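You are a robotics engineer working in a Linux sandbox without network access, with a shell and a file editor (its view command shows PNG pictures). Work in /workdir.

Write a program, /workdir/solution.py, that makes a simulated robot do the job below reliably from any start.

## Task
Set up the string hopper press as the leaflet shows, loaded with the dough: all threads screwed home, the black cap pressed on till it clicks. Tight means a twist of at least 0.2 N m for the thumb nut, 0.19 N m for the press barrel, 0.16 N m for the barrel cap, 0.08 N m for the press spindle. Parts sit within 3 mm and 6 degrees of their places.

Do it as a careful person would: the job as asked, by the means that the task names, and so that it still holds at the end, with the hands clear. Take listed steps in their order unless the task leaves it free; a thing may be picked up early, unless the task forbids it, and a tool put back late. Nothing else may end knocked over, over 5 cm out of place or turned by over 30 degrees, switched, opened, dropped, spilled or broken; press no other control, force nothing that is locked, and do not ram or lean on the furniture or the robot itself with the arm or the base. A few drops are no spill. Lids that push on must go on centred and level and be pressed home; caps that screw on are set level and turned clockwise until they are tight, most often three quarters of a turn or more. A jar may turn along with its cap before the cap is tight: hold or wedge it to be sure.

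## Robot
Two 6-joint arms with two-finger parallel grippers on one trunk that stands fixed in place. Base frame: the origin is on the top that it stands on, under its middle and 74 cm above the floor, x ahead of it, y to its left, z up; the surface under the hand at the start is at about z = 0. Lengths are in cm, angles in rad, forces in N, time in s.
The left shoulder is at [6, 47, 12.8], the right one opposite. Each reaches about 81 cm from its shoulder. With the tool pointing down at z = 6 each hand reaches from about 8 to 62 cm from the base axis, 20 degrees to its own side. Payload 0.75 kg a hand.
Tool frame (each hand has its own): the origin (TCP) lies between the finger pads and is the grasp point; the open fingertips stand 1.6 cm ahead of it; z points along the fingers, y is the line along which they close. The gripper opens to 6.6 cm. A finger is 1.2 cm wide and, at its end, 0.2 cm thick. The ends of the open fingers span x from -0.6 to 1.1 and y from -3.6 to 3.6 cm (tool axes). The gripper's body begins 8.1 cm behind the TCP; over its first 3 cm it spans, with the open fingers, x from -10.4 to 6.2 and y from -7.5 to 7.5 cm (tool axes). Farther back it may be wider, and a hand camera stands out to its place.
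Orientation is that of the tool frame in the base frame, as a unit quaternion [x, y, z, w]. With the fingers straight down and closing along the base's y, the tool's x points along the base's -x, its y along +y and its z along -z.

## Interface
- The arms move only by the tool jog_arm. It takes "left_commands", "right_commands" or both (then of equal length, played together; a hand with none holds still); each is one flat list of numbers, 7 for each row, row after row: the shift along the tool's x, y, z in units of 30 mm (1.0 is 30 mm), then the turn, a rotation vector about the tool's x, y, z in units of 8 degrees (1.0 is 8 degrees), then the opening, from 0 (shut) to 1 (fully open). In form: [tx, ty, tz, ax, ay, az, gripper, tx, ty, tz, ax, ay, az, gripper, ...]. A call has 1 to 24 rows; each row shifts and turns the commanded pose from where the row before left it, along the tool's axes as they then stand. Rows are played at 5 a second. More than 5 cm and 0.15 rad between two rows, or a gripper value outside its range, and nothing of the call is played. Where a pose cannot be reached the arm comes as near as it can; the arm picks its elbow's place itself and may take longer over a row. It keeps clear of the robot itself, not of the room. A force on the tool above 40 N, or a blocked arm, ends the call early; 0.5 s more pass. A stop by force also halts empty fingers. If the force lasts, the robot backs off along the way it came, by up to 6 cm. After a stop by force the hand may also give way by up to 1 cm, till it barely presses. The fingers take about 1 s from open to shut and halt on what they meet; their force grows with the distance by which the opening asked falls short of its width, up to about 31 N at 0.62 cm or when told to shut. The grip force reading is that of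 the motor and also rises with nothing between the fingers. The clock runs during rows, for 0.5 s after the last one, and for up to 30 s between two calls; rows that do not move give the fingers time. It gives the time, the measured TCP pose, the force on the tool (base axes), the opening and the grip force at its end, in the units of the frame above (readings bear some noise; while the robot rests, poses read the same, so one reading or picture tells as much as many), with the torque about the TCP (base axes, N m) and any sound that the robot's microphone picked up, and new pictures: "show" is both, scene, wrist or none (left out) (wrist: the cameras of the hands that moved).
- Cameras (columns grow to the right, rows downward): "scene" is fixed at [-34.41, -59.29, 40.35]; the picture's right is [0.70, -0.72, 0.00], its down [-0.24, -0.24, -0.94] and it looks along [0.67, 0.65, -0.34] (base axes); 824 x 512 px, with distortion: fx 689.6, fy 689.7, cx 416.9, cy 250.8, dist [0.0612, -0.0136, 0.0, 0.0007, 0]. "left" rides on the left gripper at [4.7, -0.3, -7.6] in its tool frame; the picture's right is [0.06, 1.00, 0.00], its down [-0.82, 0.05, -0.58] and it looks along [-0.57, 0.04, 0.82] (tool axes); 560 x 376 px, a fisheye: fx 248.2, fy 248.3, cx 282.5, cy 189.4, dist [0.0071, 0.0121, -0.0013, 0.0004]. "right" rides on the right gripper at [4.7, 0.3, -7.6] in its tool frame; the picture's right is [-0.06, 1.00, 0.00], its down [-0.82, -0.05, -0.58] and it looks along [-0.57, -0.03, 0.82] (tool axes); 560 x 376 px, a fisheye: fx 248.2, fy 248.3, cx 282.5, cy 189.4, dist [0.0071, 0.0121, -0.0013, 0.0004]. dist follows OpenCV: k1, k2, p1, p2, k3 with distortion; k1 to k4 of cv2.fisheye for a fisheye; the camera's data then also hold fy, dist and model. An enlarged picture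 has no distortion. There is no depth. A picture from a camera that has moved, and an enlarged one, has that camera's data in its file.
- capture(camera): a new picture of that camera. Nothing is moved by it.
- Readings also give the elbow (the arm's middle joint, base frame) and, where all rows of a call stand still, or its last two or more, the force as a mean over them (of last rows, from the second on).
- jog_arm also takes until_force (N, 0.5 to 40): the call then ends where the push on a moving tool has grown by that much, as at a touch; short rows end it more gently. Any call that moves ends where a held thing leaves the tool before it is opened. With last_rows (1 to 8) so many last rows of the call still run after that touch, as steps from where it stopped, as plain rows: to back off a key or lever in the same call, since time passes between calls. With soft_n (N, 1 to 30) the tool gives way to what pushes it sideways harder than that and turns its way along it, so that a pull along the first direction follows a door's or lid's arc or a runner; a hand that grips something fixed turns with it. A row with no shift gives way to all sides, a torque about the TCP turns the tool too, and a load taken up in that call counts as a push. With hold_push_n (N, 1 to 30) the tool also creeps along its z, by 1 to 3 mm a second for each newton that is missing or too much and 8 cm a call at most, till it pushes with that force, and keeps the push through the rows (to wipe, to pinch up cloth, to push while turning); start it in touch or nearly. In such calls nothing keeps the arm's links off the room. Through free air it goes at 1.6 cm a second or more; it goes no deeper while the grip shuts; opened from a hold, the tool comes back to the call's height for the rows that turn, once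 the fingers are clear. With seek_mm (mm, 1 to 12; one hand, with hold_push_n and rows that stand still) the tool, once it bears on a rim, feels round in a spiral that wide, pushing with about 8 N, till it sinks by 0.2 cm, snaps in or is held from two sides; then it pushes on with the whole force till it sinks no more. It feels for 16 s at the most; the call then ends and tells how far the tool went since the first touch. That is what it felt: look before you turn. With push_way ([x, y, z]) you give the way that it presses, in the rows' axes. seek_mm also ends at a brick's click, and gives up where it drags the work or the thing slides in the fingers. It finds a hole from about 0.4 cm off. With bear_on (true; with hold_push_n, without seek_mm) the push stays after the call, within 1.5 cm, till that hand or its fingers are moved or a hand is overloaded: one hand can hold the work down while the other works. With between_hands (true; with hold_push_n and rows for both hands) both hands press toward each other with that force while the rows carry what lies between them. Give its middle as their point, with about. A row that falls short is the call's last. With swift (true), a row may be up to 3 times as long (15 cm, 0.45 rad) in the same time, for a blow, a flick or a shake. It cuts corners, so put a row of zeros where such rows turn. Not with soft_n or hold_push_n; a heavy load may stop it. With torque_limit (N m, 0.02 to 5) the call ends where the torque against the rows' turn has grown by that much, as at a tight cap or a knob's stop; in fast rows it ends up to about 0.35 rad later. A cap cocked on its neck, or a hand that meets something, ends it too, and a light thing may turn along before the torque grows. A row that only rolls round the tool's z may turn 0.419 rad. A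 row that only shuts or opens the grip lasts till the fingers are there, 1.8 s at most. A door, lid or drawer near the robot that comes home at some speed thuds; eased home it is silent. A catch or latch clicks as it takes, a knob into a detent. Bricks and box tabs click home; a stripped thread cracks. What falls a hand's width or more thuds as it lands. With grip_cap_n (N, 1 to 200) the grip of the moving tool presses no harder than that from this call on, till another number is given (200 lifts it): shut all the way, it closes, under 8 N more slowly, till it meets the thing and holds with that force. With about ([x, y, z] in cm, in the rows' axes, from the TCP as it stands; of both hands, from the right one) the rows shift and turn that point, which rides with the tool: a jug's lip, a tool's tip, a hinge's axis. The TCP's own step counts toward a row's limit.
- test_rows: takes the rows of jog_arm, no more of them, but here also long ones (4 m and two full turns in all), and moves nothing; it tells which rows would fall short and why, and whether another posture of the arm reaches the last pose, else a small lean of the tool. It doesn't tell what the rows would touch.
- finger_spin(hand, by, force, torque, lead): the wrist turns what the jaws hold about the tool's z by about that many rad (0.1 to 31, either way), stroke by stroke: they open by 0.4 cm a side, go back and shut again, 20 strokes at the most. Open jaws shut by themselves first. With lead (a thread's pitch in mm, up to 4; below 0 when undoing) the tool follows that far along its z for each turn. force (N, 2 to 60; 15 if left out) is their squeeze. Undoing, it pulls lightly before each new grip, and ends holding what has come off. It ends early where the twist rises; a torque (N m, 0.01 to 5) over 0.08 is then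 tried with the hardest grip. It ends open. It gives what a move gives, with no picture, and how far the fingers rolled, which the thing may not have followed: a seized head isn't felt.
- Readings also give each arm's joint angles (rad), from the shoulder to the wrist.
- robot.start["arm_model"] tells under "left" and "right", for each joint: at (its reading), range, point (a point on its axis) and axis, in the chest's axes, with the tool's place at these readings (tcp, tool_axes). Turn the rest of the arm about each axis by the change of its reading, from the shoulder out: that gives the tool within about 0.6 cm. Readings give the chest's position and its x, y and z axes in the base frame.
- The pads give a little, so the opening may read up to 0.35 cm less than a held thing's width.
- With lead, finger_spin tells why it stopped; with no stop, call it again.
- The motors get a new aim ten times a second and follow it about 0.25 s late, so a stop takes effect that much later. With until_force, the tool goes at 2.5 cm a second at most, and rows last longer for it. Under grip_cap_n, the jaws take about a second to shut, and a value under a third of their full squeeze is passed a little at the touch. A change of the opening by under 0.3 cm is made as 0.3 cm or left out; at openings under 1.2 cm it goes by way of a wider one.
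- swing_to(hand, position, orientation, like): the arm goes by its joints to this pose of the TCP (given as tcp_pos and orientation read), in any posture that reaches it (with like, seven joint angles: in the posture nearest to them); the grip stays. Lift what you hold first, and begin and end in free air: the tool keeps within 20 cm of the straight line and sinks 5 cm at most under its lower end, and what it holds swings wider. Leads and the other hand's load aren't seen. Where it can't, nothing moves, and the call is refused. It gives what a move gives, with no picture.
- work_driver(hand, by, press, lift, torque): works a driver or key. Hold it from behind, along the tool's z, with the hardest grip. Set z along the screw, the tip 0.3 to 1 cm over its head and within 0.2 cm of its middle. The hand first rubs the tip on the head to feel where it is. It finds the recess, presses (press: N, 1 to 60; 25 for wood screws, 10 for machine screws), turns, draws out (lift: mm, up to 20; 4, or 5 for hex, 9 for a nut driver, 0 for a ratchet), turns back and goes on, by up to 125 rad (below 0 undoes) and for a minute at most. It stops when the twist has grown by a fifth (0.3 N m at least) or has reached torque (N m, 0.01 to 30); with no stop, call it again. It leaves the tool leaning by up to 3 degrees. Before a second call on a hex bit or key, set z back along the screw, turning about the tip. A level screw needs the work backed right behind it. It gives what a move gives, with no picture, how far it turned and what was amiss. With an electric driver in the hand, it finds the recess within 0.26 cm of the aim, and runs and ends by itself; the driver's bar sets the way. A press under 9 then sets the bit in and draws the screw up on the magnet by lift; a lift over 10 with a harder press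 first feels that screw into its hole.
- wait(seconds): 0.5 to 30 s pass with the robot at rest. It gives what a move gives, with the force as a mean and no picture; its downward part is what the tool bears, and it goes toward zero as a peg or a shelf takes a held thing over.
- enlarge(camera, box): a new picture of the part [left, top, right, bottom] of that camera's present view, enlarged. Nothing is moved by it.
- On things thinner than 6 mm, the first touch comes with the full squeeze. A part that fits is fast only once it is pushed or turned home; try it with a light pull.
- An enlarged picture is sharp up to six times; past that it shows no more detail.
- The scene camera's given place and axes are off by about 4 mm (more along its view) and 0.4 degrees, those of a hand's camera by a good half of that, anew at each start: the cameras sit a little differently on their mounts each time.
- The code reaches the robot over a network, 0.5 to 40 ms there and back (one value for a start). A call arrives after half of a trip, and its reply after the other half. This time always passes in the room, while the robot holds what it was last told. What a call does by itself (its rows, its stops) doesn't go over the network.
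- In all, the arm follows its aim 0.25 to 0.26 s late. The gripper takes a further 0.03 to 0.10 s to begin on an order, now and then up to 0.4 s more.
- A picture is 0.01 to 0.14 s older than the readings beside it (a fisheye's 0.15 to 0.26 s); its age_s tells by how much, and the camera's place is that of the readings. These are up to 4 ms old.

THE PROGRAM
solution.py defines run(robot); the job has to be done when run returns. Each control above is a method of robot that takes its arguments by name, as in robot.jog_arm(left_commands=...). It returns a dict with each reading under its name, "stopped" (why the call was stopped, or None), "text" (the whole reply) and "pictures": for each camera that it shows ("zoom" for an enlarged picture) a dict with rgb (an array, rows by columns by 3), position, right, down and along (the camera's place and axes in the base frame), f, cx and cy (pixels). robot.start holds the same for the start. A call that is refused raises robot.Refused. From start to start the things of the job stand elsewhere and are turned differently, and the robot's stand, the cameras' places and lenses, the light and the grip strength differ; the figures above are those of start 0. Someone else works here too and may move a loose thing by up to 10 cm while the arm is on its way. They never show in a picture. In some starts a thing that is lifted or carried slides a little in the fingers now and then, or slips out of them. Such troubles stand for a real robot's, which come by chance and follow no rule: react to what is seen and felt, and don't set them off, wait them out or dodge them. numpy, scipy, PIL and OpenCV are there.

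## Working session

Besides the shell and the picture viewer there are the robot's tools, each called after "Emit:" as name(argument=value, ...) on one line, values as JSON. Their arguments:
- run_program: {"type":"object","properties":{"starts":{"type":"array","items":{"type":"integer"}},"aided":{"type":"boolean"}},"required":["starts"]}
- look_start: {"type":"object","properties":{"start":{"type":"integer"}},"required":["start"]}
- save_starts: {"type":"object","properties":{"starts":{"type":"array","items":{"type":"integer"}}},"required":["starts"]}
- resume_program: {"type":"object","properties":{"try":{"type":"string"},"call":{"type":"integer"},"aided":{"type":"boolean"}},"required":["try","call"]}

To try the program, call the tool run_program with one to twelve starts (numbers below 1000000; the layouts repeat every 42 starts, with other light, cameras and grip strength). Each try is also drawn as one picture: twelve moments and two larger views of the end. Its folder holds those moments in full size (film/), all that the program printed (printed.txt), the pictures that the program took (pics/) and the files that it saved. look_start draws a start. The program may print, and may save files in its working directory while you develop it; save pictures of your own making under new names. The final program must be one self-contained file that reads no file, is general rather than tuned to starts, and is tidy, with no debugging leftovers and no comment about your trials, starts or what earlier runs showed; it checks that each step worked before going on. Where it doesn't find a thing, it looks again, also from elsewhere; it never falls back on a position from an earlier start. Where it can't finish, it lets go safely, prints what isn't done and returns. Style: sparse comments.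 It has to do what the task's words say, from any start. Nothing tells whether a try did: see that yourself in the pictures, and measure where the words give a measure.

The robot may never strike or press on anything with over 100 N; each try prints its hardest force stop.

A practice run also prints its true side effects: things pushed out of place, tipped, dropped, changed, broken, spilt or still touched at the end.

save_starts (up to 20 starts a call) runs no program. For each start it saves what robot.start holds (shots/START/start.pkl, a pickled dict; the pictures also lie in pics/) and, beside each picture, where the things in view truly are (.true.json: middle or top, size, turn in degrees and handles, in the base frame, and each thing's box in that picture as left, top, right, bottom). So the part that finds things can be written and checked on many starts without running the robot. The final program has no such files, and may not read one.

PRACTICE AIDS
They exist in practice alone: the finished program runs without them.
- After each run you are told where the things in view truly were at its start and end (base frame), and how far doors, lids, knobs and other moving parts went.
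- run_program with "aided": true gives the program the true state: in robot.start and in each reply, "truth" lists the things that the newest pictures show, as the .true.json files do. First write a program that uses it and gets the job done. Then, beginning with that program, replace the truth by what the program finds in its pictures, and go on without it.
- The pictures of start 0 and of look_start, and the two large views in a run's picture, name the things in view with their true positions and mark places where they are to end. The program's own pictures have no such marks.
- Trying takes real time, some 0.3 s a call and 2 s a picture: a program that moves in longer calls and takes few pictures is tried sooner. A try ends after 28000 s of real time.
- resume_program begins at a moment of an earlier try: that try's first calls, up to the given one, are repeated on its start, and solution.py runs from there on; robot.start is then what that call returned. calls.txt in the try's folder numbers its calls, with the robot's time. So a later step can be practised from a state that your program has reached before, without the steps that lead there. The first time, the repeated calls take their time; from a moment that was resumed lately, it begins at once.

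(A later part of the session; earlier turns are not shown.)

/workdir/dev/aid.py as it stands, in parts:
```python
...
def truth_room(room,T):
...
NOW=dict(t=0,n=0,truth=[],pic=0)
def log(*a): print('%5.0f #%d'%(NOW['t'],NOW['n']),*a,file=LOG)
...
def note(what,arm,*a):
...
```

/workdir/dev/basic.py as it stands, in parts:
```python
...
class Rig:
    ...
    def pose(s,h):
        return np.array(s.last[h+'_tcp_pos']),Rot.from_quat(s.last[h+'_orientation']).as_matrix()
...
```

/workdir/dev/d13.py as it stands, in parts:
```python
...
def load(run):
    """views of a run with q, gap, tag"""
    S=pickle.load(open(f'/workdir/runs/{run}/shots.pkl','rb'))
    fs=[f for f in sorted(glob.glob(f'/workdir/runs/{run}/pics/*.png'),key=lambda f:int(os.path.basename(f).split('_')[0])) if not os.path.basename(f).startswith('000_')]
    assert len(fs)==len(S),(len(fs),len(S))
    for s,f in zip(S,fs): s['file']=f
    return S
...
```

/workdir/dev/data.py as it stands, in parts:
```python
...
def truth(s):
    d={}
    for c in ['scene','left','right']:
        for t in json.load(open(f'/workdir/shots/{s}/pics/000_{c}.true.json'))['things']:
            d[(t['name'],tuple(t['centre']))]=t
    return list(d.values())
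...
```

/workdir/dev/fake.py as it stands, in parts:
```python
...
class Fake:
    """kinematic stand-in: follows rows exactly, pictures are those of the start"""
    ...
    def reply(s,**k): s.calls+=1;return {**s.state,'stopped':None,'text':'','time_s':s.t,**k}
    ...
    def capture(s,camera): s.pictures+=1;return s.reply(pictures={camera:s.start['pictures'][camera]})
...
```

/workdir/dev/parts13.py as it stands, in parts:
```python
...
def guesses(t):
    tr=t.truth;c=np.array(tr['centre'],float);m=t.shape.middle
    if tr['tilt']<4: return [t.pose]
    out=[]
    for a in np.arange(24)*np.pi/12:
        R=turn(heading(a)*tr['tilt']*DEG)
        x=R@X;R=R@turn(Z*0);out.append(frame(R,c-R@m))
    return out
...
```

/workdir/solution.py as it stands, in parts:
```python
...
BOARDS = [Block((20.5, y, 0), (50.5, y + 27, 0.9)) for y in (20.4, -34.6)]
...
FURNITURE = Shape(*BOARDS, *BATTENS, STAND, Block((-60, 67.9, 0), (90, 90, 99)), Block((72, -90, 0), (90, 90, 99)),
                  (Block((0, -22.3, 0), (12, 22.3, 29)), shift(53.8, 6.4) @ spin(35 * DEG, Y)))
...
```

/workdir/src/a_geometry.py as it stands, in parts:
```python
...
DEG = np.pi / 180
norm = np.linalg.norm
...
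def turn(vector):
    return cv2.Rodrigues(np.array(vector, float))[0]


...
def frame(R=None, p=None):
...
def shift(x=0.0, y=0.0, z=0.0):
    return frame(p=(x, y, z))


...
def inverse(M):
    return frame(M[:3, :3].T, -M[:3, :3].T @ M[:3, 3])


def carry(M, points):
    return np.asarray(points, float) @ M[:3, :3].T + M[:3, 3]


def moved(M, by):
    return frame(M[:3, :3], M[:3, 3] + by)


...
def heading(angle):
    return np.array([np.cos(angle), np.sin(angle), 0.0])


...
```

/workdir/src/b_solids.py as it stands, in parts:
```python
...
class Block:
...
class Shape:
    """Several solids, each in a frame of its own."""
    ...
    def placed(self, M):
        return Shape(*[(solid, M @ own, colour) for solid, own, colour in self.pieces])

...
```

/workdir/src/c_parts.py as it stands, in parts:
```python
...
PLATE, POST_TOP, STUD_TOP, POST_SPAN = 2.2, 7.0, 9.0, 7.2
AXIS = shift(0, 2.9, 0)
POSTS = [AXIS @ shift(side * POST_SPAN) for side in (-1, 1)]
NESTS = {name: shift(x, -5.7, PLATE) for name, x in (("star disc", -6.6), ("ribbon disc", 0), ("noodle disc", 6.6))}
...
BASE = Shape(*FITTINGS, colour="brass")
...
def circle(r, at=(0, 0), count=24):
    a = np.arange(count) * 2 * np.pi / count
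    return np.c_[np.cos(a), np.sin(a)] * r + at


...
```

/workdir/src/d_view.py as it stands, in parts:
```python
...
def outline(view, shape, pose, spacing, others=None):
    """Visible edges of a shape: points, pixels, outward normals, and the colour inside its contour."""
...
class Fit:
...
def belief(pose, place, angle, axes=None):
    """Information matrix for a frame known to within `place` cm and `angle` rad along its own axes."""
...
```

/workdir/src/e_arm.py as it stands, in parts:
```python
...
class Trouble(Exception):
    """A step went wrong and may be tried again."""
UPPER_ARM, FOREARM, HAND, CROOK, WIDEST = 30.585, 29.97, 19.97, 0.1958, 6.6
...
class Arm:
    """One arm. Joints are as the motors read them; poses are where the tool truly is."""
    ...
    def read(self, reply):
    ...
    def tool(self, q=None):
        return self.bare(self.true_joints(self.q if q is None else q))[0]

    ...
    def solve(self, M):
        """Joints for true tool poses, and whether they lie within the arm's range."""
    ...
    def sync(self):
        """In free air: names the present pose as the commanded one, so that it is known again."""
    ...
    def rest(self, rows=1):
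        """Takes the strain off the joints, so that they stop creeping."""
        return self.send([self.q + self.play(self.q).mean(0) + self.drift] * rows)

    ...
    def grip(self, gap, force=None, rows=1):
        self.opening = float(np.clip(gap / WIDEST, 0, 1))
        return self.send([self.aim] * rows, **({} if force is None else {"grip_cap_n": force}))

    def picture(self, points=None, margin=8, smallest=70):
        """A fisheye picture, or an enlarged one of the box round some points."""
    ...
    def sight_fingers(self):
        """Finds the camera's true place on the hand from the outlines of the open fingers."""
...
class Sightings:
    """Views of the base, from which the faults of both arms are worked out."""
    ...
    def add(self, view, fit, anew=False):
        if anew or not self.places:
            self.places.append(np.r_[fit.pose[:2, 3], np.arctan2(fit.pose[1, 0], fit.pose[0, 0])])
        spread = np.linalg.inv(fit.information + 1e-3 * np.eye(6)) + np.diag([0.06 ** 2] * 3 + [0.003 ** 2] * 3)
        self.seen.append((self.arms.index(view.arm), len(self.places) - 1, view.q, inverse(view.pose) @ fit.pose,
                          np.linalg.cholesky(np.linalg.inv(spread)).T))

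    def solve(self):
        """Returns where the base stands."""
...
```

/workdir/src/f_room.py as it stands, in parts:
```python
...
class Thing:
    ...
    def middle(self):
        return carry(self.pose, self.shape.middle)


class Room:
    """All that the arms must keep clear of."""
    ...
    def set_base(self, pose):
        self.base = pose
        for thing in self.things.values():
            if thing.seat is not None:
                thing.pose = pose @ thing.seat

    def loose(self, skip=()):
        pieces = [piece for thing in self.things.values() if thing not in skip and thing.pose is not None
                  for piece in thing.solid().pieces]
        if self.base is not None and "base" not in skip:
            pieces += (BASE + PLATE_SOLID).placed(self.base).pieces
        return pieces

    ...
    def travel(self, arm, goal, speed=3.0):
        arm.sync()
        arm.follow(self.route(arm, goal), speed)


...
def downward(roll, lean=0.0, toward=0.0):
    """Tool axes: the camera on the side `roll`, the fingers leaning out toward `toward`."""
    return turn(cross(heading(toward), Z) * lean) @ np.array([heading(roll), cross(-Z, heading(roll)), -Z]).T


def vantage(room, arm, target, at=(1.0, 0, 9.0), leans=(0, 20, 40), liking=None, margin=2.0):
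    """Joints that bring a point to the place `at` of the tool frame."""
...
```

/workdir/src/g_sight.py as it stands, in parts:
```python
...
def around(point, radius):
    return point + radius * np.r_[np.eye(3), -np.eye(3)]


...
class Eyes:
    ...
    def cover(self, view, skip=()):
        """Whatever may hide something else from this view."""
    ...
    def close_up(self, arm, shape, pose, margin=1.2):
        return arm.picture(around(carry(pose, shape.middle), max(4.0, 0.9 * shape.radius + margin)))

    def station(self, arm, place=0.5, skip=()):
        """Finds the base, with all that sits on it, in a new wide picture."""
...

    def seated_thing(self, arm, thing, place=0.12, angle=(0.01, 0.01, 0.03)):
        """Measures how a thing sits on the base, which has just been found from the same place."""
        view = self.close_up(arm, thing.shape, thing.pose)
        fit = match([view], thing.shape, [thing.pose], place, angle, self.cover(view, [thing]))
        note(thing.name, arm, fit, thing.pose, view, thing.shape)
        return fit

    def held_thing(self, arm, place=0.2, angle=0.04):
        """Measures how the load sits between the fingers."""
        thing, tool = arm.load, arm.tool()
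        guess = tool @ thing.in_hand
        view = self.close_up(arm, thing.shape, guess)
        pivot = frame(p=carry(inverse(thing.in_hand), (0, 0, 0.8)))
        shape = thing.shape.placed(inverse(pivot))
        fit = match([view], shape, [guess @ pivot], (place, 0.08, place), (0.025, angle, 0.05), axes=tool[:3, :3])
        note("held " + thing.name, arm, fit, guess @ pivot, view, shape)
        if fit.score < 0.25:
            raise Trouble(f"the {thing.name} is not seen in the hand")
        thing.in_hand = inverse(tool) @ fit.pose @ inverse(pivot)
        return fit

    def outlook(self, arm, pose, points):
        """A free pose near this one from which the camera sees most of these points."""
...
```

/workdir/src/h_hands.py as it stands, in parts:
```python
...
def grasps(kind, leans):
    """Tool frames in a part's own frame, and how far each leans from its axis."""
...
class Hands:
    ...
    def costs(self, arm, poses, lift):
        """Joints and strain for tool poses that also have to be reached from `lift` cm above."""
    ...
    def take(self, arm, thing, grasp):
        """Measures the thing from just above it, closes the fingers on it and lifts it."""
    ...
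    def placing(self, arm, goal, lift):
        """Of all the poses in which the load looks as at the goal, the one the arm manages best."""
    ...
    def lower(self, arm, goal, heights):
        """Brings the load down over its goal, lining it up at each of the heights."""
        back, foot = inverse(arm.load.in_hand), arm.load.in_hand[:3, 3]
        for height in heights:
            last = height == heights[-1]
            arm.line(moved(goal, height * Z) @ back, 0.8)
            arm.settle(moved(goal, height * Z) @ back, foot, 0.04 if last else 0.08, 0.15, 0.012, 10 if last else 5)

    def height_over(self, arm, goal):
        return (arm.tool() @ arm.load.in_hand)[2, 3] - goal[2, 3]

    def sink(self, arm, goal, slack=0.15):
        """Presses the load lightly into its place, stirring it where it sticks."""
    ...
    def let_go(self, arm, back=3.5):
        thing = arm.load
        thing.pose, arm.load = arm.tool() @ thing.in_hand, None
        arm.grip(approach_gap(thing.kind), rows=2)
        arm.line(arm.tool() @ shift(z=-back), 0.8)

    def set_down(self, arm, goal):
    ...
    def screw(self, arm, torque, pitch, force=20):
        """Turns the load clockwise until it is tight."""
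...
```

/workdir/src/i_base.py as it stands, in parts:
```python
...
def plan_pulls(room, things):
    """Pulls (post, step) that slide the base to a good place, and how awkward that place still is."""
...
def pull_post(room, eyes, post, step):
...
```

```bash
cd /workdir && cat src/i_base.py dev/aid.py dev/fake.py dev/dry.py dev/m_data.py dev/lib.py dev/d13.py
```

```text
# ---------------------------------------------------------------- bringing the base within reach

DRAG_SPREAD = 12.0
RIM = np.concatenate(np.linspace(square(1), np.roll(square(1), -1, 0), 10, endpoint=False)) * (10.5, 9.4)


def spots(states, points):
    """Where points of the base lie for each state (x, y, yaw)."""
    c, s = np.cos(states[..., 2:]), np.sin(states[..., 2:])
    x, y = np.transpose(points)[:2]
    return np.stack([states[..., :1] + c * x - s * y, states[..., 1:2] + s * x + c * y], -1)


def dragged(states, posts, steps):
    """How the base slides and turns when a post is moved by a step; also the line of the pull."""
    lever = spots(states, [post[:2, 3] for post in POSTS])[np.arange(len(states)), posts] - states[:, :2]
    lever = lever[:, ::-1] * (-1, 1)
    swerve = (lever * steps).sum(1, keepdims=True) / (DRAG_SPREAD ** 2 + (lever ** 2).sum(1, keepdims=True))
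    return states + np.c_[steps - swerve * lever, swerve], steps - swerve * lever


def awkwardness(room, states):
    """How hard it is for the arms to work at the press."""
    points = spots(states, [M[:2, 3] for M in [AXIS] + POSTS])
    left, right = (norm(points - arm.shoulder[:2], axis=-1) for arm in room.arms)
    over = lambda reach, most: np.maximum(reach - most, 0)
    return (2 * over(np.minimum(left[:, 0], right[:, 0]), 47.0) + 0.25 * over(right[:, 0], 48)
            + 0.25 * over(left[:, 1:], 54).sum(1) + over(np.minimum(left, right), 54).sum(1))


def floor_plan(room, things):
    """A function that gives the distance from points on the table to the nearest obstacle."""
    cells = np.ones((400, 400), np.uint8)
    cell = lambda points: np.round((np.asarray(points)[..., :2] + (20, 50)) * 4).astype(np.int32)
    outlines = [circle(5.6), carry(room.anchor, [(54, -16, 0), (54, 29, 0), (70, 29, 0), (70, -16, 0)])]
    outlines += [carry(room.anchor, Shape(board).corners) for board in BOARDS]
    outlines += [carry(thing.pose, surface_balls(thing.shape)[:, :3]) for thing in things]
    for points in outlines:
        cv2.fillConvexPoly(cells, cv2.convexHull(cell(points)), 0)
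    distance = cv2.distanceTransform(cells, cv2.DIST_L2, 5) / 4
    return lambda points: distance[tuple(np.clip(cell(points), 0, 399).T[::-1])].T


def plan_pulls(room, things):
    """Pulls (post, step) that slide the base to a good place, and how awkward that place still is."""
    space = floor_plan(room, things)
    states = np.array([[*room.base[:2, 3], np.arctan2(room.base[1, 0], room.base[0, 0])]])
    tight = min(space(spots(states, RIM)).min() - 0.25, 0.9)
    posts, ways = np.repeat([0, 1], 24), np.tile(circle(1.5), (2, 1))
    plans, spent = [[]], np.zeros(1)
    best = awkwardness(room, states)[0], [], states[0]
    for _ in range(6):
        parent, action = np.divmod(np.arange(len(states) * 48), 48)
        now, cost, grown = states[parent], spent[parent] + 0.6, []
        for length in range(1, 9):
            now = dragged(now, posts[action], ways[action])[0]
            gap = space(spots(now, RIM)).min(1)
            cost = cost + 0.02 + 0.02 * length * np.maximum(2.0 - gap, 0) ** 2
            now, cost, parent, action = (a[gap > tight] for a in (now, cost, parent, action))
            grown.append((now, cost, parent, action, np.full(len(now), length)))
        now, cost, parent, action, length = (np.concatenate(column) for column in zip(*grown))
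        if not len(now):
            break
        total = cost + awkwardness(room, now)
        order = np.argsort(total)
        order = order[np.sort(np.unique(np.round(now[order] / (1.5, 1.5, 0.15)), axis=0, return_index=True)[1])][:120]
        plans = [plans[parent[k]] + [(posts[action[k]], ways[action[k]] * length[k])] for k in order]
        states, spent = now[order], cost[order]
        if total[order[0]] < best[0]:
            best = total[order[0]], plans[0], states[0]
    return best


def pull_post(room, eyes, post, step):
    state = np.array([[*room.base[:2, 3], np.arctan2(room.base[1, 0], room.base[0, 0])]])
    line = unit(np.r_[dragged(state, [post], step[None])[1][0], 0])
    step, solids, options = np.r_[step, 0], room.solids(), []
    grip = POSTS[post] @ shift(z=4.6)
    for arm in room.arms:
        for sign in (-1, 1):
            for lean in range(-45, 46, 15):
                axes = turn(line * lean * DEG) @ np.array([cross(sign * line, -Z), sign * line, -Z]).T
                pose = frame(axes, carry(room.base @ grip, (0, 0, 0))) @ shift(z=-0.6)
                q, reached = arm.solve([pose, moved(pose, 6 * Z), moved(pose, 1.2 * step), moved(pose, step + 6 * Z)])
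                if reached.all() and np.ptp(q, axis=0).max() < 1.5:
                    space = min(room.clearance(arm, q[:2], hand_balls(3.6), solids).min() + 0.5,
                                room.clearance(arm, q[2:], hand_balls(3.6), room.solids(["base"])).min())
                    if space > 0.7:
                        options.append((strain(q).max() + abs(lean) / 30 + norm((q[1] - arm.q) * LEVERS) / 60, arm, pose))
    if not options:
        raise Trouble("no arm can pull the base")
    _, arm, pose = min(options, key=lambda option: option[0])
    relative = inverse(room.base) @ pose
    arm.grip(WIDEST)
    room.travel(arm, arm.solve(moved(pose, 6 * Z))[0])
    arm.rest()
    eyes.station(arm)
    pose = room.base @ relative
    arm.opening = 3.6 / WIDEST
    arm.line(moved(pose, 5.5 * Z))
    arm.line(pose, 1.0)
    arm.settle(pose, (0, 0, 1), 0.15, 0.4, 0.04, 5)
    arm.grip(0, 200, 2)
    start = arm.tool()[:3, 3]
    for _ in range(3):
        left = step - (arm.tool()[:3, 3] - start) * (1, 1, 0)
        if left @ unit(step) < 0.4 or arm.gap < 1.0:
            break
        arm.line(moved(pose, step + 1.5 * line + (left if _ else 0)), 0.8)
        note("pull", arm, moved(pose, step))
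    arm.rest(2)
    done = (arm.tool()[:3, 3] - start)[None, :2]
    arm.grip(3.6, rows=2)
    arm.line(moved(arm.tool(), 6 * Z), 1.2)
    for _ in range(8):
        state = dragged(state, [post], done / 8)[0]
    room.set_base(shift(*state[0, :2]) @ spin(state[0, 2]))
    return arm
# ---- development aids (never part of the final file)
import pickle, time, sys, traceback
KINDS={"steel saucer":"saucer","press bridge":"bridge","steel disc":"steel disc","star disc":"star disc","ribbon disc":"ribbon disc","noodle disc":"noodle disc",
 "dough roll":"dough","press piston":"piston","hand wheel":"wheel","thumb nut":"nut","press barrel":"barrel","barrel cap":"cap","press spindle":"spindle","wheel cap":"black cap"}
def truth_room(room,T):
    for t in T:
        R=turn(Z*t['yaw']*DEG)
        if t['name']=='press base': room.base=frame(R,[*t['centre'][:2],0]);continue
        k=KINDS[t['name']];n=t['name']
        if n in room.things:
            if norm(room.things[n].middle()-t['centre'])<1: continue
            n+=' 2'
        if t['tilt']>45: R=R@turn(X*t['tilt']*DEG)
        room.things[n]=Thing(n,k,frame(R,t['centre']-R@SHAPES[k].middle));room.things[n].truth=t
        if k=='bridge': room.anchor=shift(*np.round((np.array(t['centre'][:2])-(46,37.5))/5)*5)
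SHOTS=[]
def snap(arm,tag,points=None,**kw):
    v=arm.picture(points,**kw)
    SHOTS.append(dict(tag=tag,hand=arm.hand,q=arm.q.copy(),gap=arm.gap,aim=arm.aim.copy(),zoom=points is not None))
    pickle.dump(SHOTS,open('shots.pkl','wb'))
    return v
LOG=open('log.txt','w',buffering=1);np.set_printoptions(precision=2,suppress=True,linewidth=250)
NOW=dict(t=0,n=0,truth=[],pic=0)
def log(*a): print('%5.0f #%d'%(NOW['t'],NOW['n']),*a,file=LOG)
_call=Arm.call
def _logged(self,name,**k):
    r=_call(self,name,**k);NOW['n']+=1;NOW['t']=r.get('time_s',NOW['t'])
    if r.get('truth'): NOW['truth']=r['truth']
    t=r['text']
    if r['stopped'] or 'as far as' in t or 'sound' in t or 'heard' in t: log('  !!',name,r['stopped'],[l for l in t.split('\n') if not l.startswith(('left_','right_','chest','time_s'))and 'joints allow' not in l])
    return r
Arm.call=_logged
def dstr(A,B,axes=None):
    d=difference(A,B);R=np.eye(3) if axes is None else axes[:3,:3];return '%s %s'%(d[:3]@R,(d[3:]@R/DEG).round(1))
def note(what,arm,*a):
    if isinstance(a[0],Fit):
        log(what,arm.hand[0],'score %.2f n %d'%(a[0].score,a[0].count),'moved',dstr(a[0].pose,a[1],arm.tool() if what.startswith('held') else None))
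        if len(a)>2:
            im=a[2].rgb.copy();im[a[2].free==0]//=2
            for P,c in((a[1],(255,0,255)),(a[0].pose,(0,255,0))):
                for u in outline(a[2],a[3],P,7.)[1]: cv2.circle(im,tuple(int(x*16) for x in u),14,c,-1,cv2.LINE_AA,4)
            cv2.putText(im,'%d %s %.2f'%(NOW['n'],what,a[0].score),(4,22),0,.8,(255,255,255),2);cv2.imwrite('fit_%04d.jpg'%NOW['n'],im[...,::-1])
    elif isinstance(a[0],dict): log(what,arm.hand[0],[l for l in a[0]['text'].split('\n') if not l.startswith(('left_','right_','chest','time_s'))],'z %.2f gap %.2f'%(arm.tool()[2,3],arm.gap))
    else: log(what,arm.hand[0],'off',dstr(arm.tool(),a[0]),'gap %.2f sq %.1f F'%(arm.gap,arm.squeeze),arm.force,*a[1:])
from lib import *
class Fake:
    """kinematic stand-in: follows rows exactly, pictures are those of the start"""
    class Refused(Exception): pass
    def __init__(s,n):
        s.start=pickle.load(open(f'/workdir/shots/{n}/start.pkl','rb'));s.start['truth']=truth(n)
        s.state=dict(s.start);s.t=0;s.calls=0;s.pictures=0
        s.k={h:Arm(s,h,[]) for h in('left','right')};s.cmd={h:a.tool() for h,a in s.k.items()}
    def put(s,h,M):
        a=s.k[h];q,ok=a.solve(M);q=q-a.play(q).mean(0);s.cmd[h]=M
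        s.state[h+'_joint angles']=np.insert(q*a.signs,2,0);s.state[h+'_tcp_pos']=a.bare(q)[0][:3,3]
    def reply(s,**k): s.calls+=1;return {**s.state,'stopped':None,'text':'','time_s':s.t,**k}
    def jog_arm(s,left_commands=None,right_commands=None,**o):
        for h,c in(('left',left_commands),('right',right_commands)):
            if c is None: continue
            M=s.cmd[h]
            for r in np.reshape(c,(-1,7)): M=M@frame(turn(r[3:6]*8*DEG),r[:3]*3);s.t+=.2
            s.put(h,M);s.state[h+'_finger_gap']=r[6]*6.6
        s.t+=.5;return s.reply()
    def swing_to(s,hand,position,orientation,like=None):
        s.put(hand,frame(Rotation.from_quat(orientation).as_matrix(),position));s.t+=.8;return s.reply()
    def capture(s,camera): s.pictures+=1;return s.reply(pictures={camera:s.start['pictures'][camera]})
    def enlarge(s,camera,box): s.pictures+=1;return s.reply(pictures={'zoom':s.start['pictures'][camera]})
def rig(n):
    r=Fake(n);arms=[];arms+=[Arm(r,h,arms) for h in('left','right')];return r,arms,Room(arms)
import sys;sys.path.insert(0,'/workdir/dev')
from fake import *
os.makedirs('/tmp/w',exist_ok=True);os.chdir('/tmp/w')
for f in sys.argv[2:]: exec(compile(open('/workdir/'+f).read(),f,'exec'))
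for n in map(int,sys.argv[1].split(',')):
    r=Fake(n);t=time.time();run(r);print('start',n,'sim',round(r.t),'calls',r.calls,'pics',r.pictures,'cpu',round(time.time()-t,1));SHOTS.clear()
def run(robot):
    arms=[];arms+=[Arm(robot,h,arms) for h in('left','right')];room=Room(arms)
    T=list(robot.start['truth'])
    for c in ('left','right'): T+=robot.capture(camera=c)['truth'];SHOTS.append(dict(tag='first',hand=c,q=arms[c=='right'].q.copy(),gap=6.6,zoom=False))
    truth_room(room,T);pickle.dump(T,open('truth.pkl','wb'))
    rng=np.random.default_rng(int(abs(T[0]['centre'][0])*100))
    def park(arm):
        q,ok=arm.solve(frame(downward(np.pi),(40,arm.side*41,27)));room.travel(arm,q)
    def go(arm,q):
        if q is None: return False
        try: room.travel(arm,q);arm.rest(1);return True
        except Trouble as e: print(arm.hand,e);return False
    for arm in arms:
        arm.sync()
        for gap in (6.6,3.0,0.0):
            arm.grip(gap,rows=2)
            snap(arm,'finger')
            for s in ((-1,1) if gap>4 else (0,)):
                snap(arm,'finger',carry(arm.tool(),[(0.3,s*gap/2,1.6),(2,s*(gap/2+1),-3),(0,s*gap/2,-2)]+([(2,gap/2+1,-3),(2,-gap/2-1,-3)] if s==0 else [])))
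        arm.grip(6.6)
    for arm in arms:
        park(arms[arm.hand=='left'])
        mid=carry(room.base,(0,0,3));done=0
        for k in range(60):
            d=rng.uniform(8,24);want=downward(rng.uniform(0,6.3),rng.choice([0,0,15,30,45])*DEG,rng.uniform(0,6.3))
            q=vantage(room,arm,mid,(4.7-d*rng.uniform(0,.3),rng.uniform(-3,3),d),(0,15,30,45),lambda M:6*norm(M[:,:3,:3]-want,axis=(1,2)),3)
            if go(arm,q):
                snap(arm,'base');done+=1
                if done==14: break
        for n,t in room.things.items():
            p=t.middle()
            if (p[1]>room.anchor[1,3]+5)!=(arm.side>0): continue
            for lean in (0,35,60):
                want=downward(rng.uniform(0,6.3),lean*DEG,rng.uniform(0,6.3));d=4+t.shape.radius*1.1
                liking=lambda M:3*norm(M[:,:3,:3]-want,axis=(1,2))+6*abs(np.arccos(np.clip(unit(carry_many(M,(4.7,0,-7.6))-p)[:,2],-1,1))-max(lean,10)*DEG)
                if go(arm,vantage(room,arm,p,(2.5,0,d),(0,15,30,45,60),liking,2.5)):
                    snap(arm,n)
                    r=t.shape.radius*.8+1.3
                    snap(arm,n,p+r*np.r_[np.eye(3),-np.eye(3)])
    print('done',len(SHOTS))
def carry_many(M,p): return M[:,:3,:3]@np.array(p)+M[:,:3,3]
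import sys,glob,json,pickle,os,time
for _f in sorted(glob.glob('/workdir/src/*.py')): exec(compile(open(_f).read(),_f,'exec'),globals())
from PIL import Image
np.set_printoptions(precision=3,suppress=True,linewidth=200)
from data import pics,truth,montage
def loadpic(path):
    path=path.replace('.png','').replace('.json','')
    d=json.load(open(path+'.json')); d['rgb']=np.array(Image.open(path+'.png').convert('RGB')); return d
def draw(view,items,scale=1,gain=1.0,mask=True):
    im=np.clip(view.rgb*gain,0,255).astype(np.uint8).copy()
    if mask: im[view.free==0]=im[view.free==0]//2+np.array([0,0,60],np.uint8)
    if scale!=1: im=cv2.resize(im,None,fx=scale,fy=scale,interpolation=cv2.INTER_CUBIC)
    cols=[(0,255,0),(0,255,255),(255,0,255),(255,0,0),(60,120,255)]
    for k,it in enumerate(items):
        _,px,nr,co,_=outline(view,it[0],it[1],4.0/scale*1.5,it[2] if len(it)>2 else None)
        for u in (px+.5)*scale-.5: cv2.circle(im,tuple(int(round(x*16)) for x in u),12,cols[k%5],-1,cv2.LINE_AA,4)
    return im
def label(im,t):
    cv2.putText(im,t,(4,18),cv2.FONT_HERSHEY_SIMPLEX,.6,(0,0,0),3); cv2.putText(im,t,(4,18),cv2.FONT_HERSHEY_SIMPLEX,.6,(255,255,255),1); return im
def readpose(r,h): return frame(Rotation.from_quat(r[h+'_orientation']).as_matrix(),r[h+'_tcp_pos'])
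def darkmask(v):
    d=(cv2.GaussianBlur(v.rgb,(0,0),1.5).astype(int)); m=((d.max(2)<75)&(d[...,0]-d[...,2]<14)).astype(np.uint8)
    m=cv2.morphologyEx(m,cv2.MORPH_OPEN,np.ones((5,5),np.uint8))
    n,l,st,_=cv2.connectedComponentsWithStats(m)
    m=np.isin(l,[i for i in range(1,n) if st[i,4]>1500]).astype(np.uint8)
    v.free=1-cv2.dilate(m,np.ones((7,7),np.uint8))
def truepose(t):
    return frame(turn(Z*t['yaw']*DEG),[t['centre'][0],t['centre'][1],t['foot_top_z'][0]])
from fake import *
exec(open('/workdir/dev/aid.py').read())
def load(run):
    """views of a run with q, gap, tag"""
    S=pickle.load(open(f'/workdir/runs/{run}/shots.pkl','rb'))
    fs=[f for f in sorted(glob.glob(f'/workdir/runs/{run}/pics/*.png'),key=lambda f:int(os.path.basename(f).split('_')[0])) if not os.path.basename(f).startswith('000_')]
    assert len(fs)==len(S),(len(fs),len(S))
    for s,f in zip(S,fs): s['file']=f
    return S
def view(s):
    v=View(loadpic(s['file']));v.q,v.gap=s['q'],s['gap'];return v
def setup(run):
    n=int(run.split('start')[1]);r,arms,room=rig(n);truth_room(room,r.start['truth']);return dict(left=arms[0],right=arms[1]),room,load(run)
def calibrated(run,nviews=None,quiet=True):
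    """arms with mount and faults fitted (base pose from truth)"""
    A,room,S=setup(run);arms=list(A.values());cache=f'/tmp/cal_{run}.pkl'
    if os.path.exists(cache) and nviews is None:
        for h,(m,f) in pickle.load(open(cache,'rb')).items(): A[h].mount,A[h].faults=m,f
        return A,room,S
    for h,a in A.items():
        fs=iter([s for s in S if s['tag']=='finger' and s['hand']==h][:3]);m0=a.mount
        a.picture=lambda *x,**k:view(next(fs));a.grip=lambda *x,**k:None
        ok=a.sight_fingers();del a.picture,a.grip
        if not quiet: print(run,h,ok,difference(inverse(m0)@a.mount,np.eye(4))*[1,1,1,1e3,1e3,1e3])
    si=Sightings(arms);cnt=dict(left=0,right=0)
    for r in pickle.load(open('/tmp/pnp13.pkl','rb'))[run]:
        cnt[r['hand']]+=1
        if nviews and cnt[r['hand']]>nviews: continue
        a=A[r['hand']];v=a.masked(view(S[r['i']]),r['q'],6.6);P=v.pose@r['rel']
        si.add(v,refine([v],BASE,P,belief(P,3,.15),2))
    B=si.solve();B=si.solve()
    if not quiet: print('  base error',difference(B,room.base)*[1,1,1,57,57,57],*[(a.faults*1e3).round() for a in arms])
    if nviews is None: pickle.dump({h:(a.mount,a.faults) for h,a in A.items()},open(cache,'wb'))
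    return A,room,S
RUNS=['013_start%d'%n for n in (2,3,7,8,17)]
```

View /workdir/start0/pics/000_scene.png

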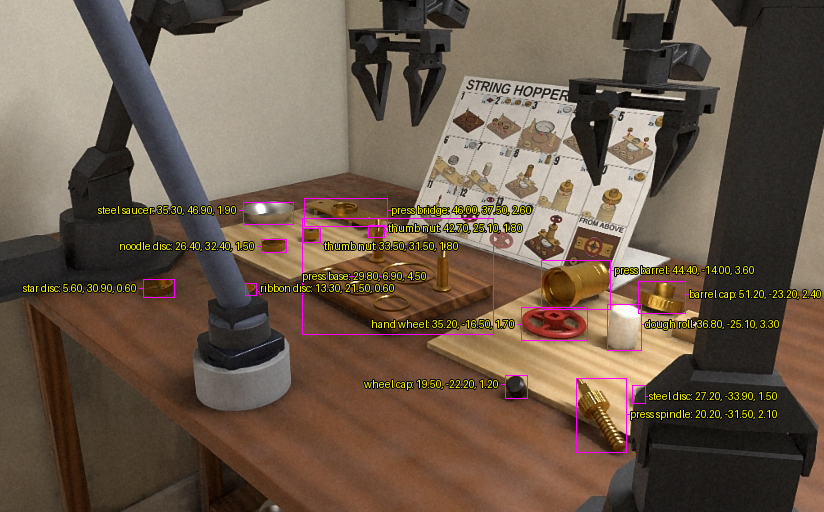

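```bash
cd /workdir && ls runs | tail -20; ls shots/3 shots/3/pics; python - <<'E'
import sys;sys.path.insert(0,'dev')
from data import *
import json
for t in truth(3): print(t)
E
cat dev/data.py
```

```text
008_start5
008_start8
009_start0
009_start19
009_start8
010_start0
010_start5
010_start8
011_start8
012_start12
012_start17
012_start2
012_start3
012_start7
012_start8
013_start17
013_start2
013_start3
013_start7
013_start8
shots/3:
pics
start.pkl

shots/3/pics:
000_left.json
000_left.png
000_left.true.json
000_right.json
000_right.png
000_right.true.json
000_scene.json
000_scene.png
000_scene.true.json
{'name': 'press base', 'centre': [37.7, -4.0, 4.5], 'size': [21.0, 18.8, 9.0], 'yaw': 10.0, 'tilt': 0, 'foot_top_z': [0.0, 9.0], 'box': [352, 42, 467, 160]}
{'name': 'steel saucer', 'centre': [29.2, 32.6, 1.9], 'size': [9.2, 9.2, 2.0], 'yaw': -171.0, 'tilt': 0, 'foot_top_z': [0.9, 2.9], 'box': [520, 70, 555, 123]}
{'name': 'press bridge', 'centre': [46.0, 27.5, 2.6], 'size': [17.6, 5.6, 1.4], 'yaw': -90.0, 'tilt': 0, 'foot_top_z': [1.9, 3.3], 'box': [482, 145, 531, 175]}
{'name': 'steel disc', 'centre': [20.9, -20.0, 1.5], 'size': [4.0, 4.0, 1.1], 'yaw': 126.0, 'tilt': 0, 'foot_top_z': [0.9, 2.0], 'box': [311, 3, 342, 31]}
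{'name': 'star disc', 'centre': [5.2, 28.6, 0.6], 'size': [4.0, 4.0, 1.1], 'yaw': 129.0, 'tilt': 0, 'foot_top_z': [0.0, 1.1]}
{'name': 'ribbon disc', 'centre': [6.5, 15.7, 0.6], 'size': [4.0, 4.0, 1.1], 'yaw': 126.0, 'tilt': 0, 'foot_top_z': [0.0, 1.1], 'box': [479, -41, 516, -2]}
{'name': 'noodle disc', 'centre': [14.1, 17.2, 0.6], 'size': [4.0, 4.0, 1.1], 'yaw': 107.0, 'tilt': 0, 'foot_top_z': [0.0, 1.1], 'box': [487, -1, 516, 33]}
{'name': 'dough roll', 'centre': [38.8, -36.7, 3.3], 'size': [3.4, 3.4, 4.8], 'yaw': -3.0, 'tilt': 0, 'foot_top_z': [0.9, 5.7], 'box': [210, 123, 236, 153]}
{'name': 'press piston', 'centre': [22.3, -45.8, 2.1], 'size': [4.0, 4.0, 2.8], 'yaw': -145.0, 'tilt': 26, 'foot_top_z': [-0.4, 4.6], 'box': [144, 28, 174, 59]}
{'name': 'hand wheel', 'centre': [35.6, -22.3, 1.7], 'size': [8.2, 8.2, 1.6], 'yaw': 67.0, 'tilt': 0, 'foot_top_z': [0.9, 2.5], 'box': [286, 84, 338, 134]}
{'name': 'thumb nut', 'centre': [35.9, 23.4, 1.8], 'size': [2.8, 2.8, 1.8], 'yaw': -55.0, 'tilt': 0, 'foot_top_z': [0.9, 2.7], 'box': [504, 115, 513, 129]}
{'name': 'thumb nut', 'centre': [37.3, 14.2, 1.8], 'size': [2.8, 2.8, 1.8], 'yaw': 173.0, 'tilt': 0, 'foot_top_z': [0.9, 2.7], 'box': [476, 116, 491, 133]}
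{'name': 'press barrel', 'centre': [45.3, -22.7, 5.2], 'size': [5.7, 5.7, 8.5], 'yaw': 90.0, 'tilt': 0, 'foot_top_z': [0.9, 9.4], 'box': [294, 148, 334, 201]}
{'name': 'barrel cap', 'centre': [45.3, -31.5, 2.6], 'size': [5.7, 5.7, 3.3], 'yaw': 90.0, 'tilt': 0, 'foot_top_z': [0.9, 4.2], 'box': [244, 150, 276, 184]}
{'name': 'press spindle', 'centre': [26.8, -36.8, 2.2], 'size': [2.8, 2.8, 8.3], 'yaw': 8.0, 'tilt': 80, 'foot_top_z': [-0.3, 4.8], 'box': [185, 50, 243, 74]}
{'name': 'wheel cap', 'centre': [37.5, -42.9, 1.7], 'size': [2.0, 2.0, 1.6], 'yaw': -105.0, 'tilt': 0, 'foot_top_z': [0.9, 2.5], 'box': [182, 124, 196, 139]}
import pickle,glob,os,sys,json,numpy as np
from geo import *
from PIL import Image,ImageDraw
def pics(run):
    L=pickle.load(open(f'{run}/log.pkl','rb'))
    fs=sorted(glob.glob(f'{run}/pics/*.png'))
    fs=[f for f in fs if not os.path.basename(f).startswith('000_')]
    es=[e for e in L if e['reply'].get('pictures')]
    assert len(fs)==len(es),(len(fs),len(es))
    return [(e.get('tag'),e['args'].get('camera'),f,e) for e,f in zip(es,fs)]
def truth(s):
    d={}
    for c in ['scene','left','right']:
        for t in json.load(open(f'/workdir/shots/{s}/pics/000_{c}.true.json'))['things']:
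            d[(t['name'],tuple(t['centre']))]=t
    return list(d.values())
def montage(ims,path,cols=6,w=280):
    ims=[Image.open(i) if isinstance(i,str) else Image.fromarray(i) if isinstance(i,np.ndarray) else i for i in ims]
    ims=[i.convert('RGB').resize((w,int(i.height*w/i.width)),Image.LANCZOS) for i in ims]
    h=max(i.height for i in ims);M=Image.new('RGB',(cols*w,h*((len(ims)+cols-1)//cols)))
    for k,i in enumerate(ims): M.paste(i,(k%cols*w,k//cols*h))
    M.save(path)
```

```bash
cd /workdir && cat dev/parts13.py; python - <<'E'
import sys;sys.path.insert(0,'dev')
from data import *
for s in range(20):
    T=truth(s);b=[t for t in T if t['name']=='press bridge'];B=[t for t in T if t['name']=='press base'][0]
    print(s,len(T),'bridge',b[0]['centre'][:2] if b else None,'base',B['centre'][:2],B['yaw'],' '.join('%s:%d'%(t['name'].replace('press ','').replace(' ','')[:8],t['tilt']) for t in T if t['tilt']>3))
E
```

```text
from d13 import *
def guesses(t):
    tr=t.truth;c=np.array(tr['centre'],float);m=t.shape.middle
    if tr['tilt']<4: return [t.pose]
    out=[]
    for a in np.arange(24)*np.pi/12:
        R=turn(heading(a)*tr['tilt']*DEG)
        x=R@X;R=R@turn(Z*0);out.append(frame(R,c-R@m))
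    return out
def collect(kind):
    obs=[]
    for run in RUNS:
        A,room,S=calibrated(run)
        for s in S:
            t=room.things.get(s['tag'])
            if t is None or t.kind!=kind or not s['zoom']: continue
            v=A[s['hand']].masked(view(s),s['q'],s['gap']);best=None
            for f in search(v,t.shape,guesses(t),70,stride=5,keep=3):
                up=t.truth['tilt']<4
                g=refine([v],t.shape,f.pose,belief(f.pose,(1,1,.4),(.012,.012,.1) if up else .1,np.eye(3)),8,anchor=frame(t.pose[:3,:3],f.pose[:3,3]) if up else None)
                if best is None or g.score>best.score: best=g
            if best: obs.append(dict(run=run,s=s,pose=best.pose,score=best.score,up=up,name=t.name,truth=t.truth))
    return obs
def vw(o):
    A,_,_=CAL.setdefault(o['run'],None) or CAL.__setitem__(o['run'],calibrated(o['run'])) or CAL[o['run']]
    return A[o['s']['hand']].masked(view(o['s']),o['s']['q'],o['s']['gap'])
CAL={}
def crop(v,im,shape,pose,pad=1.15):
    px=v.project(carry(pose,shape.corners));c=px.mean(0);h=int(min(279,max(np.ptp(px,axis=0))/2*pad*.85));c=np.clip(c,h,559-h).astype(int)
    return im[c[1]-h:c[1]+h,c[0]-h:c[0]+h]
if __name__=='__main__':
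    O={}
    for kind in SHAPES:
        O[kind]=collect(kind);print(kind,' '.join('%.2f'%o['score'] for o in O[kind]),flush=True)
    pickle.dump(O,open('/tmp/parts13.pkl','wb'))
0 16 bridge [46.0, 37.5] base [29.8, 6.9] -94.0 piston:29 barrel:94 barrelca:17 spindle:68 wheelcap:33
1 16 bridge [46.0, 27.5] base [35.8, -4.1] -97.0 steeldis:28 doughrol:89 barrel:94 spindle:81
2 16 bridge [46.0, 37.5] base [41.2, 7.4] -91.0 barrel:94 spindle:80
3 16 bridge [46.0, 27.5] base [37.7, -4.0] 10.0 piston:26 spindle:80
4 16 bridge [46.0, 27.5] base [34.6, -3.5] -88.0 stardisc:25 barrel:94 spindle:80 wheelcap:90
5 16 bridge [46.0, 27.5] base [37.8, -3.7] 4.0 thumbnut:10 barrel:90 spindle:80 wheelcap:34
6 16 bridge [46.0, 27.5] base [38.3, -3.0] -90.0 stardisc:19 barrel:90 spindle:75
7 16 bridge [45.9, 36.1] base [30.4, 6.8] -179.0 doughrol:56 piston:29 spindle:80
8 16 bridge [46.0, 37.5] base [33.7, 6.1] -90.0 steeldis:20 piston:19 thumbnut:90 spindle:80
9 16 bridge [46.0, 37.5] base [33.1, 5.9] 9.0 steelsau:16 doughrol:90 barrel:94 spindle:94 wheelcap:34
10 16 bridge [46.0, 27.5] base [34.8, -3.9] -90.0 steeldis:22 handwhee:15 barrel:94 barrelca:18 spindle:68
11 16 bridge [46.0, 37.5] base [37.6, 6.8] -175.0 steeldis:19 barrel:94 spindle:80
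12 16 bridge [41.0, 37.5] base [35.5, 6.8] -90.0 barrel:94 barrelca:14 spindle:80 wheelcap:86
13 16 bridge [46.0, 27.5] base [32.8, -3.4] 167.0 noodledi:15 piston:19 barrelca:14 spindle:80
14 16 bridge [46.0, 37.5] base [39.5, 5.6] -92.0 steelsau:15 thumbnut:52 barrel:94 spindle:81
15 16 bridge [41.0, 37.5] base [32.9, 6.4] -97.0 steelsau:14 barrel:94 spindle:81
16 16 bridge [46.0, 32.5] base [38.7, 1.7] -95.0 stardisc:23 noodledi:17 barrel:94 barrelca:14 spindle:96
17 16 bridge [46.0, 27.5] base [32.2, -4.5] 0.0 steelsau:16 doughrol:90 spindle:81
18 16 bridge [41.0, 37.5] base [34.3, 5.6] -95.0 steeldis:20 stardisc:19 ribbondi:17 doughrol:90 barrel:90 spindle:81
19 16 bridge [46.0, 27.5] base [30.7, -2.3] -177.0 steelsau:13 thumbnut:50 barrel:94 spindle:81
```

```bash
cd /workdir
python - <<'E'
import re
p='src/g_sight.py';s=open(p).read()
a=s.index('    def seated_thing(');b=s.index('    def held_thing(')
s=s[:a]+'''    def mate(self, arm, thing, seat, radius):
        """Measures closely what a part is to go onto; returns where the base would be by that."""
        room = self.room
        view = arm.picture(around((room.base @ seat)[:3, 3], radius))
        pivot = frame(p=seat[:3, 3])
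        shape = thing.shape.placed(thing.seat) if thing else BASE
        shape, guess = shape.placed(inverse(pivot)), room.base @ pivot
        others = self.cover(view, [thing or "base"])
        fit = match([view], shape, [guess], (0.15, 0.15, 0.08), (0.003, 0.003, 0.006), others)
        note("mate", arm, fit, guess, view, shape, others)
        if fit.score < 0.25:
            raise Trouble("the place for the part is not seen")
        return fit.pose @ inverse(pivot)

'''+s[b:]
open(p,'w').write(s)
p='dev/aid.py';s=open(p).read()
s=s.replace("outline(a[2],a[3],P,7.)[1]","outline(a[2],a[3],P,7.,*a[4:])[1]")
open(p,'w').write(s)
E
cat > src/j_job.py <<'E'


# ---------------------------------------------------------------- the job

UPRIGHT, ANY_LEAN = (0,), (0, 15, -15, 30, -30, 45, -45, 55, -55)


class Job:
    def __init__(self, robot):
        self.arms = []
        self.arms += [Arm(robot, hand, self.arms) for hand in ("left", "right")]
        self.room = Room(self.arms)
        self.eyes = Eyes(self.room)
        self.hands = Hands(self.room, self.eyes)

    def park(self, arm):
        self.room.travel(arm, arm.solve(frame(downward(np.pi), (40, arm.side * 40, 27)))[0])

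    def study_base(self, arm, count=6):
        """Looks at the base from several sides to learn the arm's faults."""
        room, eyes = self.room, self.eyes
        for k in range(count):
            want = downward(2.4 * k, (0, 25, 40)[k % 3] * DEG, 1.7 * k)
            distance = (18, 11, 14, 22)[k % 4]
            q = vantage(room, arm, carry(room.base, (0, 0, 3)), (4.7 - 0.15 * distance, 0, distance), (0, 15, 30, 45),
                        lambda M: 6 * norm(M[:, :3, :3] - want, axis=(1, 2)), 4.0)
            if q is None:
                continue
            room.travel(arm, q)
            arm.rest()
            view = arm.picture()
            rough = max(2.5 / (1 + k) ** 1.5, 0.6)
            fit = match([view], BASE, [room.base], rough, 0.04 * rough, eyes.cover(view, ["base"]))
            fit = refine([view], BASE, fit.pose, belief(fit.pose, 3, 0.15), 2, eyes.cover(view, ["base"]))
            note("study", arm, fit, room.base)
            if fit.score > 0.45:
                eyes.sightings.add(view, fit)
                room.set_base(eyes.sightings.solve())

    def bring_base(self):
        room = self.room
        for _ in range(8):
            _, pulls, _ = plan_pulls(room, [thing for thing in room.things.values() if thing.seat is None])
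            if not pulls:
                break
            arm = pull_post(room, self.eyes, *pulls[0])
            arm.grip(WIDEST)
            room.travel(arm, vantage(room, arm, carry(room.base, (0, 0, 3)), (2.5, 0, 14)))
            arm.rest()
            self.eyes.station(arm, 1.5)
            self.park(arm)

    def free_spots(self, thing):
        """Upright poses on the boards and the table with room round them."""
        room = self.room
        points = np.mgrid[8:52:2.0, -42:48:2.0, 0:1].reshape(3, -1).T
        reach = thing.shape.high[0]
        edges = Shape(*BOARDS).placed(room.anchor).distance(points + 0.45 * Z, 9.0)
        inside = np.array([Block(b.low + (reach + 0.8, reach + 0.8, -1), b.high - (reach + 0.8, reach + 0.8, 0))
                           .distance(carry(inverse(room.anchor), points)) < 0 for b in BOARDS]).any(0)
        points[inside, 2] = 0.9
        others = Shape(*room.trunk.pieces, *Shape(*FURNITURE.pieces[2:]).placed(room.anchor).pieces, *room.loose([thing]))
        space = others.distance(points + 0.5 * Z, 9.0) - reach
        good = (inside | (edges > reach + 0.8)) & (space > 1.5)
        return np.array([frame(p=point) for point in points[good]]), np.minimum(space[good], 4.0)

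    def relay(self, thing, goal, leans, lift):
        """Stands a thing up where an arm can take it on to its goal."""
        hands = self.hands
        spots, space = self.free_spots(thing)
        frames = grasps(thing.kind, leans)[0]
        onward = np.full(len(spots), 20.0)
        for arm in self.arms:
            ending = hands.costs(arm, goal @ frames, lift)[1].min()
            onward = np.minimum(onward, hands.costs(arm, spots[:, None] @ frames[::3], 3.0)[1].min(1) + ending)
        order = np.argsort(onward - 0.5 * space + norm(spots[:, :3, 3] - thing.middle(), axis=1) / 20)
        for some in (order[:4], order[4:40:4], order[40::12]):
            plan = hands.plan(thing, spots[some], self.arms, ANY_LEAN, 3.0)
            if plan:
                _, arm, grasp, spot = plan
                hands.take(arm, thing, grasp)
                hands.set_down(arm, spot)
                return self.park(arm)
        raise Trouble(f"no arm can take the {thing.name}")

    def fetch(self, thing, seat, leans, lift):
        for _ in range(4):
            plan = self.hands.plan(thing, [self.room.base @ seat], self.arms, leans, lift)
            if plan:
                self.hands.take(plan[1], thing, plan[2])
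                return plan[1]
            self.relay(thing, self.room.base @ seat, leans, lift)
        raise Trouble(f"the {thing.name} could not be brought to the press")

    def line_up(self, arm, seat, mate, entry, radius):
        """Holds the load just over the mouth of its seat, `entry` cm above home; returns its home pose."""
        room, eyes, hands = self.room, self.eyes, self.hands
        seat = seat @ hands.placing(arm, room.base @ seat, entry + 2.0)
        mouth = seat @ shift(z=entry)
        points = carry(room.base @ mouth, np.c_[circle(radius), np.zeros(24)])
        room.travel(arm, eyes.outlook(arm, room.base @ mouth @ shift(z=2.0) @ inverse(arm.load.in_hand), points))
        arm.rest()
        eyes.station(arm)
        goal = eyes.mate(arm, mate, mouth, max(radius + 1.5, 4.0)) @ seat
        eyes.held_thing(arm)
        room.travel(arm, arm.solve(moved(goal, (entry + 1.5) * Z) @ inverse(arm.load.in_hand))[0], 1.5)
        hands.lower(arm, goal, [entry + 0.25])
        return goal
E
cat > dev/m_mech.py <<'E'
def tr(name,robot,room):
    T=[t for t in robot.capture(camera='scene')['truth']+NOW['truth'] if t['name']==name.replace(' 2','')]
    for t in T[:2]: log('   truth',name,t['centre'],'local',carry(inverse(room.base),t['centre']),'yaw',t['yaw'],'tilt',t['tilt'],t['foot_top_z'])
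def aided_pose(job,t):
    room=job.room;p=t.middle();arm=job.arms[int(p[1]<room.anchor[1,3]+5)];views=[]
    c=np.array(t.truth['centre'],float);G=[]
    for a in np.arange(24)*np.pi/12:
        R=turn(heading(a)*t.truth['tilt']*DEG);G.append(frame(R,c-R@t.shape.middle))
    room.travel(arm,vantage(room,arm,p,(3.0,0,6+t.shape.radius),margin=3));arm.rest()
    v=job.eyes.close_up(arm,t.shape,t.pose,2)
    f=match([v],t.shape,G,(1,1,.5),.12,job.eyes.cover(v,[t]),np.eye(3));note(t.name,arm,f,t.pose,v,t.shape);t.pose=f.pose
def start(robot):
    job=Job(robot);room=job.room;T=list(robot.start['truth'])
    for c in ('left','right'): T+=robot.capture(camera=c)['truth']
    truth_room(room,T)
    for arm in job.arms: arm.sync();log('fingers',arm.sight_fingers())
    for arm in job.arms: job.park(arm)
    for arm in job.arms: job.study_base(arm);job.park(arm);log('faults',(arm.faults*1e3).round())
    for t in room.things.values():
        if t.truth['tilt']>3: aided_pose(job,t)
    for arm in job.arms: job.park(arm)
    return job
def save(job,tag):
    S=dict(base=job.room.base,anchor=job.room.anchor,things={n:(t.kind,t.pose,t.seat,t.in_hand) for n,t in job.room.things.items()},
      arms=[dict(mount=a.mount,faults=a.faults,aim=a.aim,drift=a.drift,synced=a.synced,opening=a.opening,load=a.load and a.load.name) for a in job.arms])
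    pickle.dump(S,open('state_%s.pkl'%tag,'wb'));log('SAVED',tag)
def run(robot):
    job=start(robot);room=job.room;hands=job.hands;save(job,'start')
    try:
        job.bring_base();log('base',room.base[:2,3]);tr('press base',robot,room);save(job,'base')
        TH=room.things
        for n,seat,entry,rad,mate in [(n,NESTS[n],.3,2.4,None) for n in NESTS]+[('steel saucer',AXIS@shift(z=PLATE),.3,4,None),('press bridge',AXIS@shift(z=7),2.0,7.5,None)]:
            t=TH[n];log('=====',n)
            arm=job.fetch(t,seat,ANY_LEAN[:5],entry+2)
            goal=job.line_up(arm,seat,mate,entry,rad)
            if entry>1: hands.lower(arm,goal,[entry-.6])
            log('sunk',hands.sink(arm,goal));hands.let_go(arm);t.seat=inverse(room.base)@goal;t.pose=goal
            job.park(arm);tr(n,robot,room);save(job,n.replace(' ','_'))
        for n,P in zip(('thumb nut','thumb nut 2'),POSTS):
            t=TH[n];log('=====',n);seat=P@shift(z=7.48)
            arm=job.fetch(t,seat,UPRIGHT,3.5)
            goal=job.line_up(arm,seat,None,1.52,.8)
            hands.lower(arm,goal,[1.2,.9]);log('height',hands.height_over(arm,goal));arm.rest();save(job,'pre_'+n.replace(' ','_'))
            for k in range(3):
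                hands.screw(arm,.3,2.0);log('height',hands.height_over(arm,goal));tr(n,robot,room)
            arm.sync();hands.let_go(arm);t.seat=seat;t.pose=goal;job.park(arm)
    except Trouble as e: log('TROUBLE',e);print('trouble',e)
    except Exception: log(traceback.format_exc());print('crash')
E
cat > /tmp/drypatch.py <<'E'
import types
_m=match
def match(views,shape,guesses,*a,**k):
    f=_m(views,shape,guesses,*a,**k);return Fit(guesses[0],.9,200,np.eye(6)*100)
def refine(views,shape,pose,*a,**k): return Fit(pose,.9,200,np.eye(6)*100)
Arm.sight_fingers=lambda s:True
Sightings.add=lambda s,v,f,anew=False:setattr(s,'last',f.pose)
Sightings.solve=lambda s:s.last
_g=Arm.grip
def _grip(s,gap,force=None,rows=1):
    if gap==0:
        p=s.tool()[:3,3];t=min([t for t in ROOM[0].things.values() if t.pose is not None],key=lambda t:norm(t.middle()-p));gap=GRIPS[t.kind][1] if force!=200 else 1.6
    return _g(s,gap,force,rows)
Arm.grip=_grip
ROOM=[None];_ri=Room.__init__
def _init(s,a): _ri(s,a);ROOM[0]=s
Room.__init__=_init
Fake.finger_spin=lambda s,**k:s.reply()
_c=Fake.capture
Fake.capture=lambda s,camera:{**_c(s,camera),'truth':[]}
E
cp /tmp/drypatch.py dev/drypatch.py; time python dev/dry.py 3 dev/aid.py dev/drypatch.py dev/m_mech.py; cut -c1-170 /tmp/w/log.txt | tail -40
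```

```text
    1 #1 fingers True
    2 #2 fingers TrueTraceback (most recent call last):
  File "/workdir/dev/dry.py", line 6, in <module>
    r=Fake(n);t=time.time();run(r);print('start',n,'sim',round(r.t),'calls',r.calls,'pics',r.pictures,'cpu',round(time.time()-t,1));SHOTS.clear()
                            ~~~^^^
  File "dev/m_mech.py", line 28, in run
  File "dev/m_mech.py", line 18, in start
  File "/workdir/src/j_job.py", line 35, in study_base
    note("study", arm, fit, room.base)
    ^^^^
NameError: name 'note' is not defined. Did you mean: 'None'?

real	0m0.539s
user	0m0.442s
sys	0m0.061s
```

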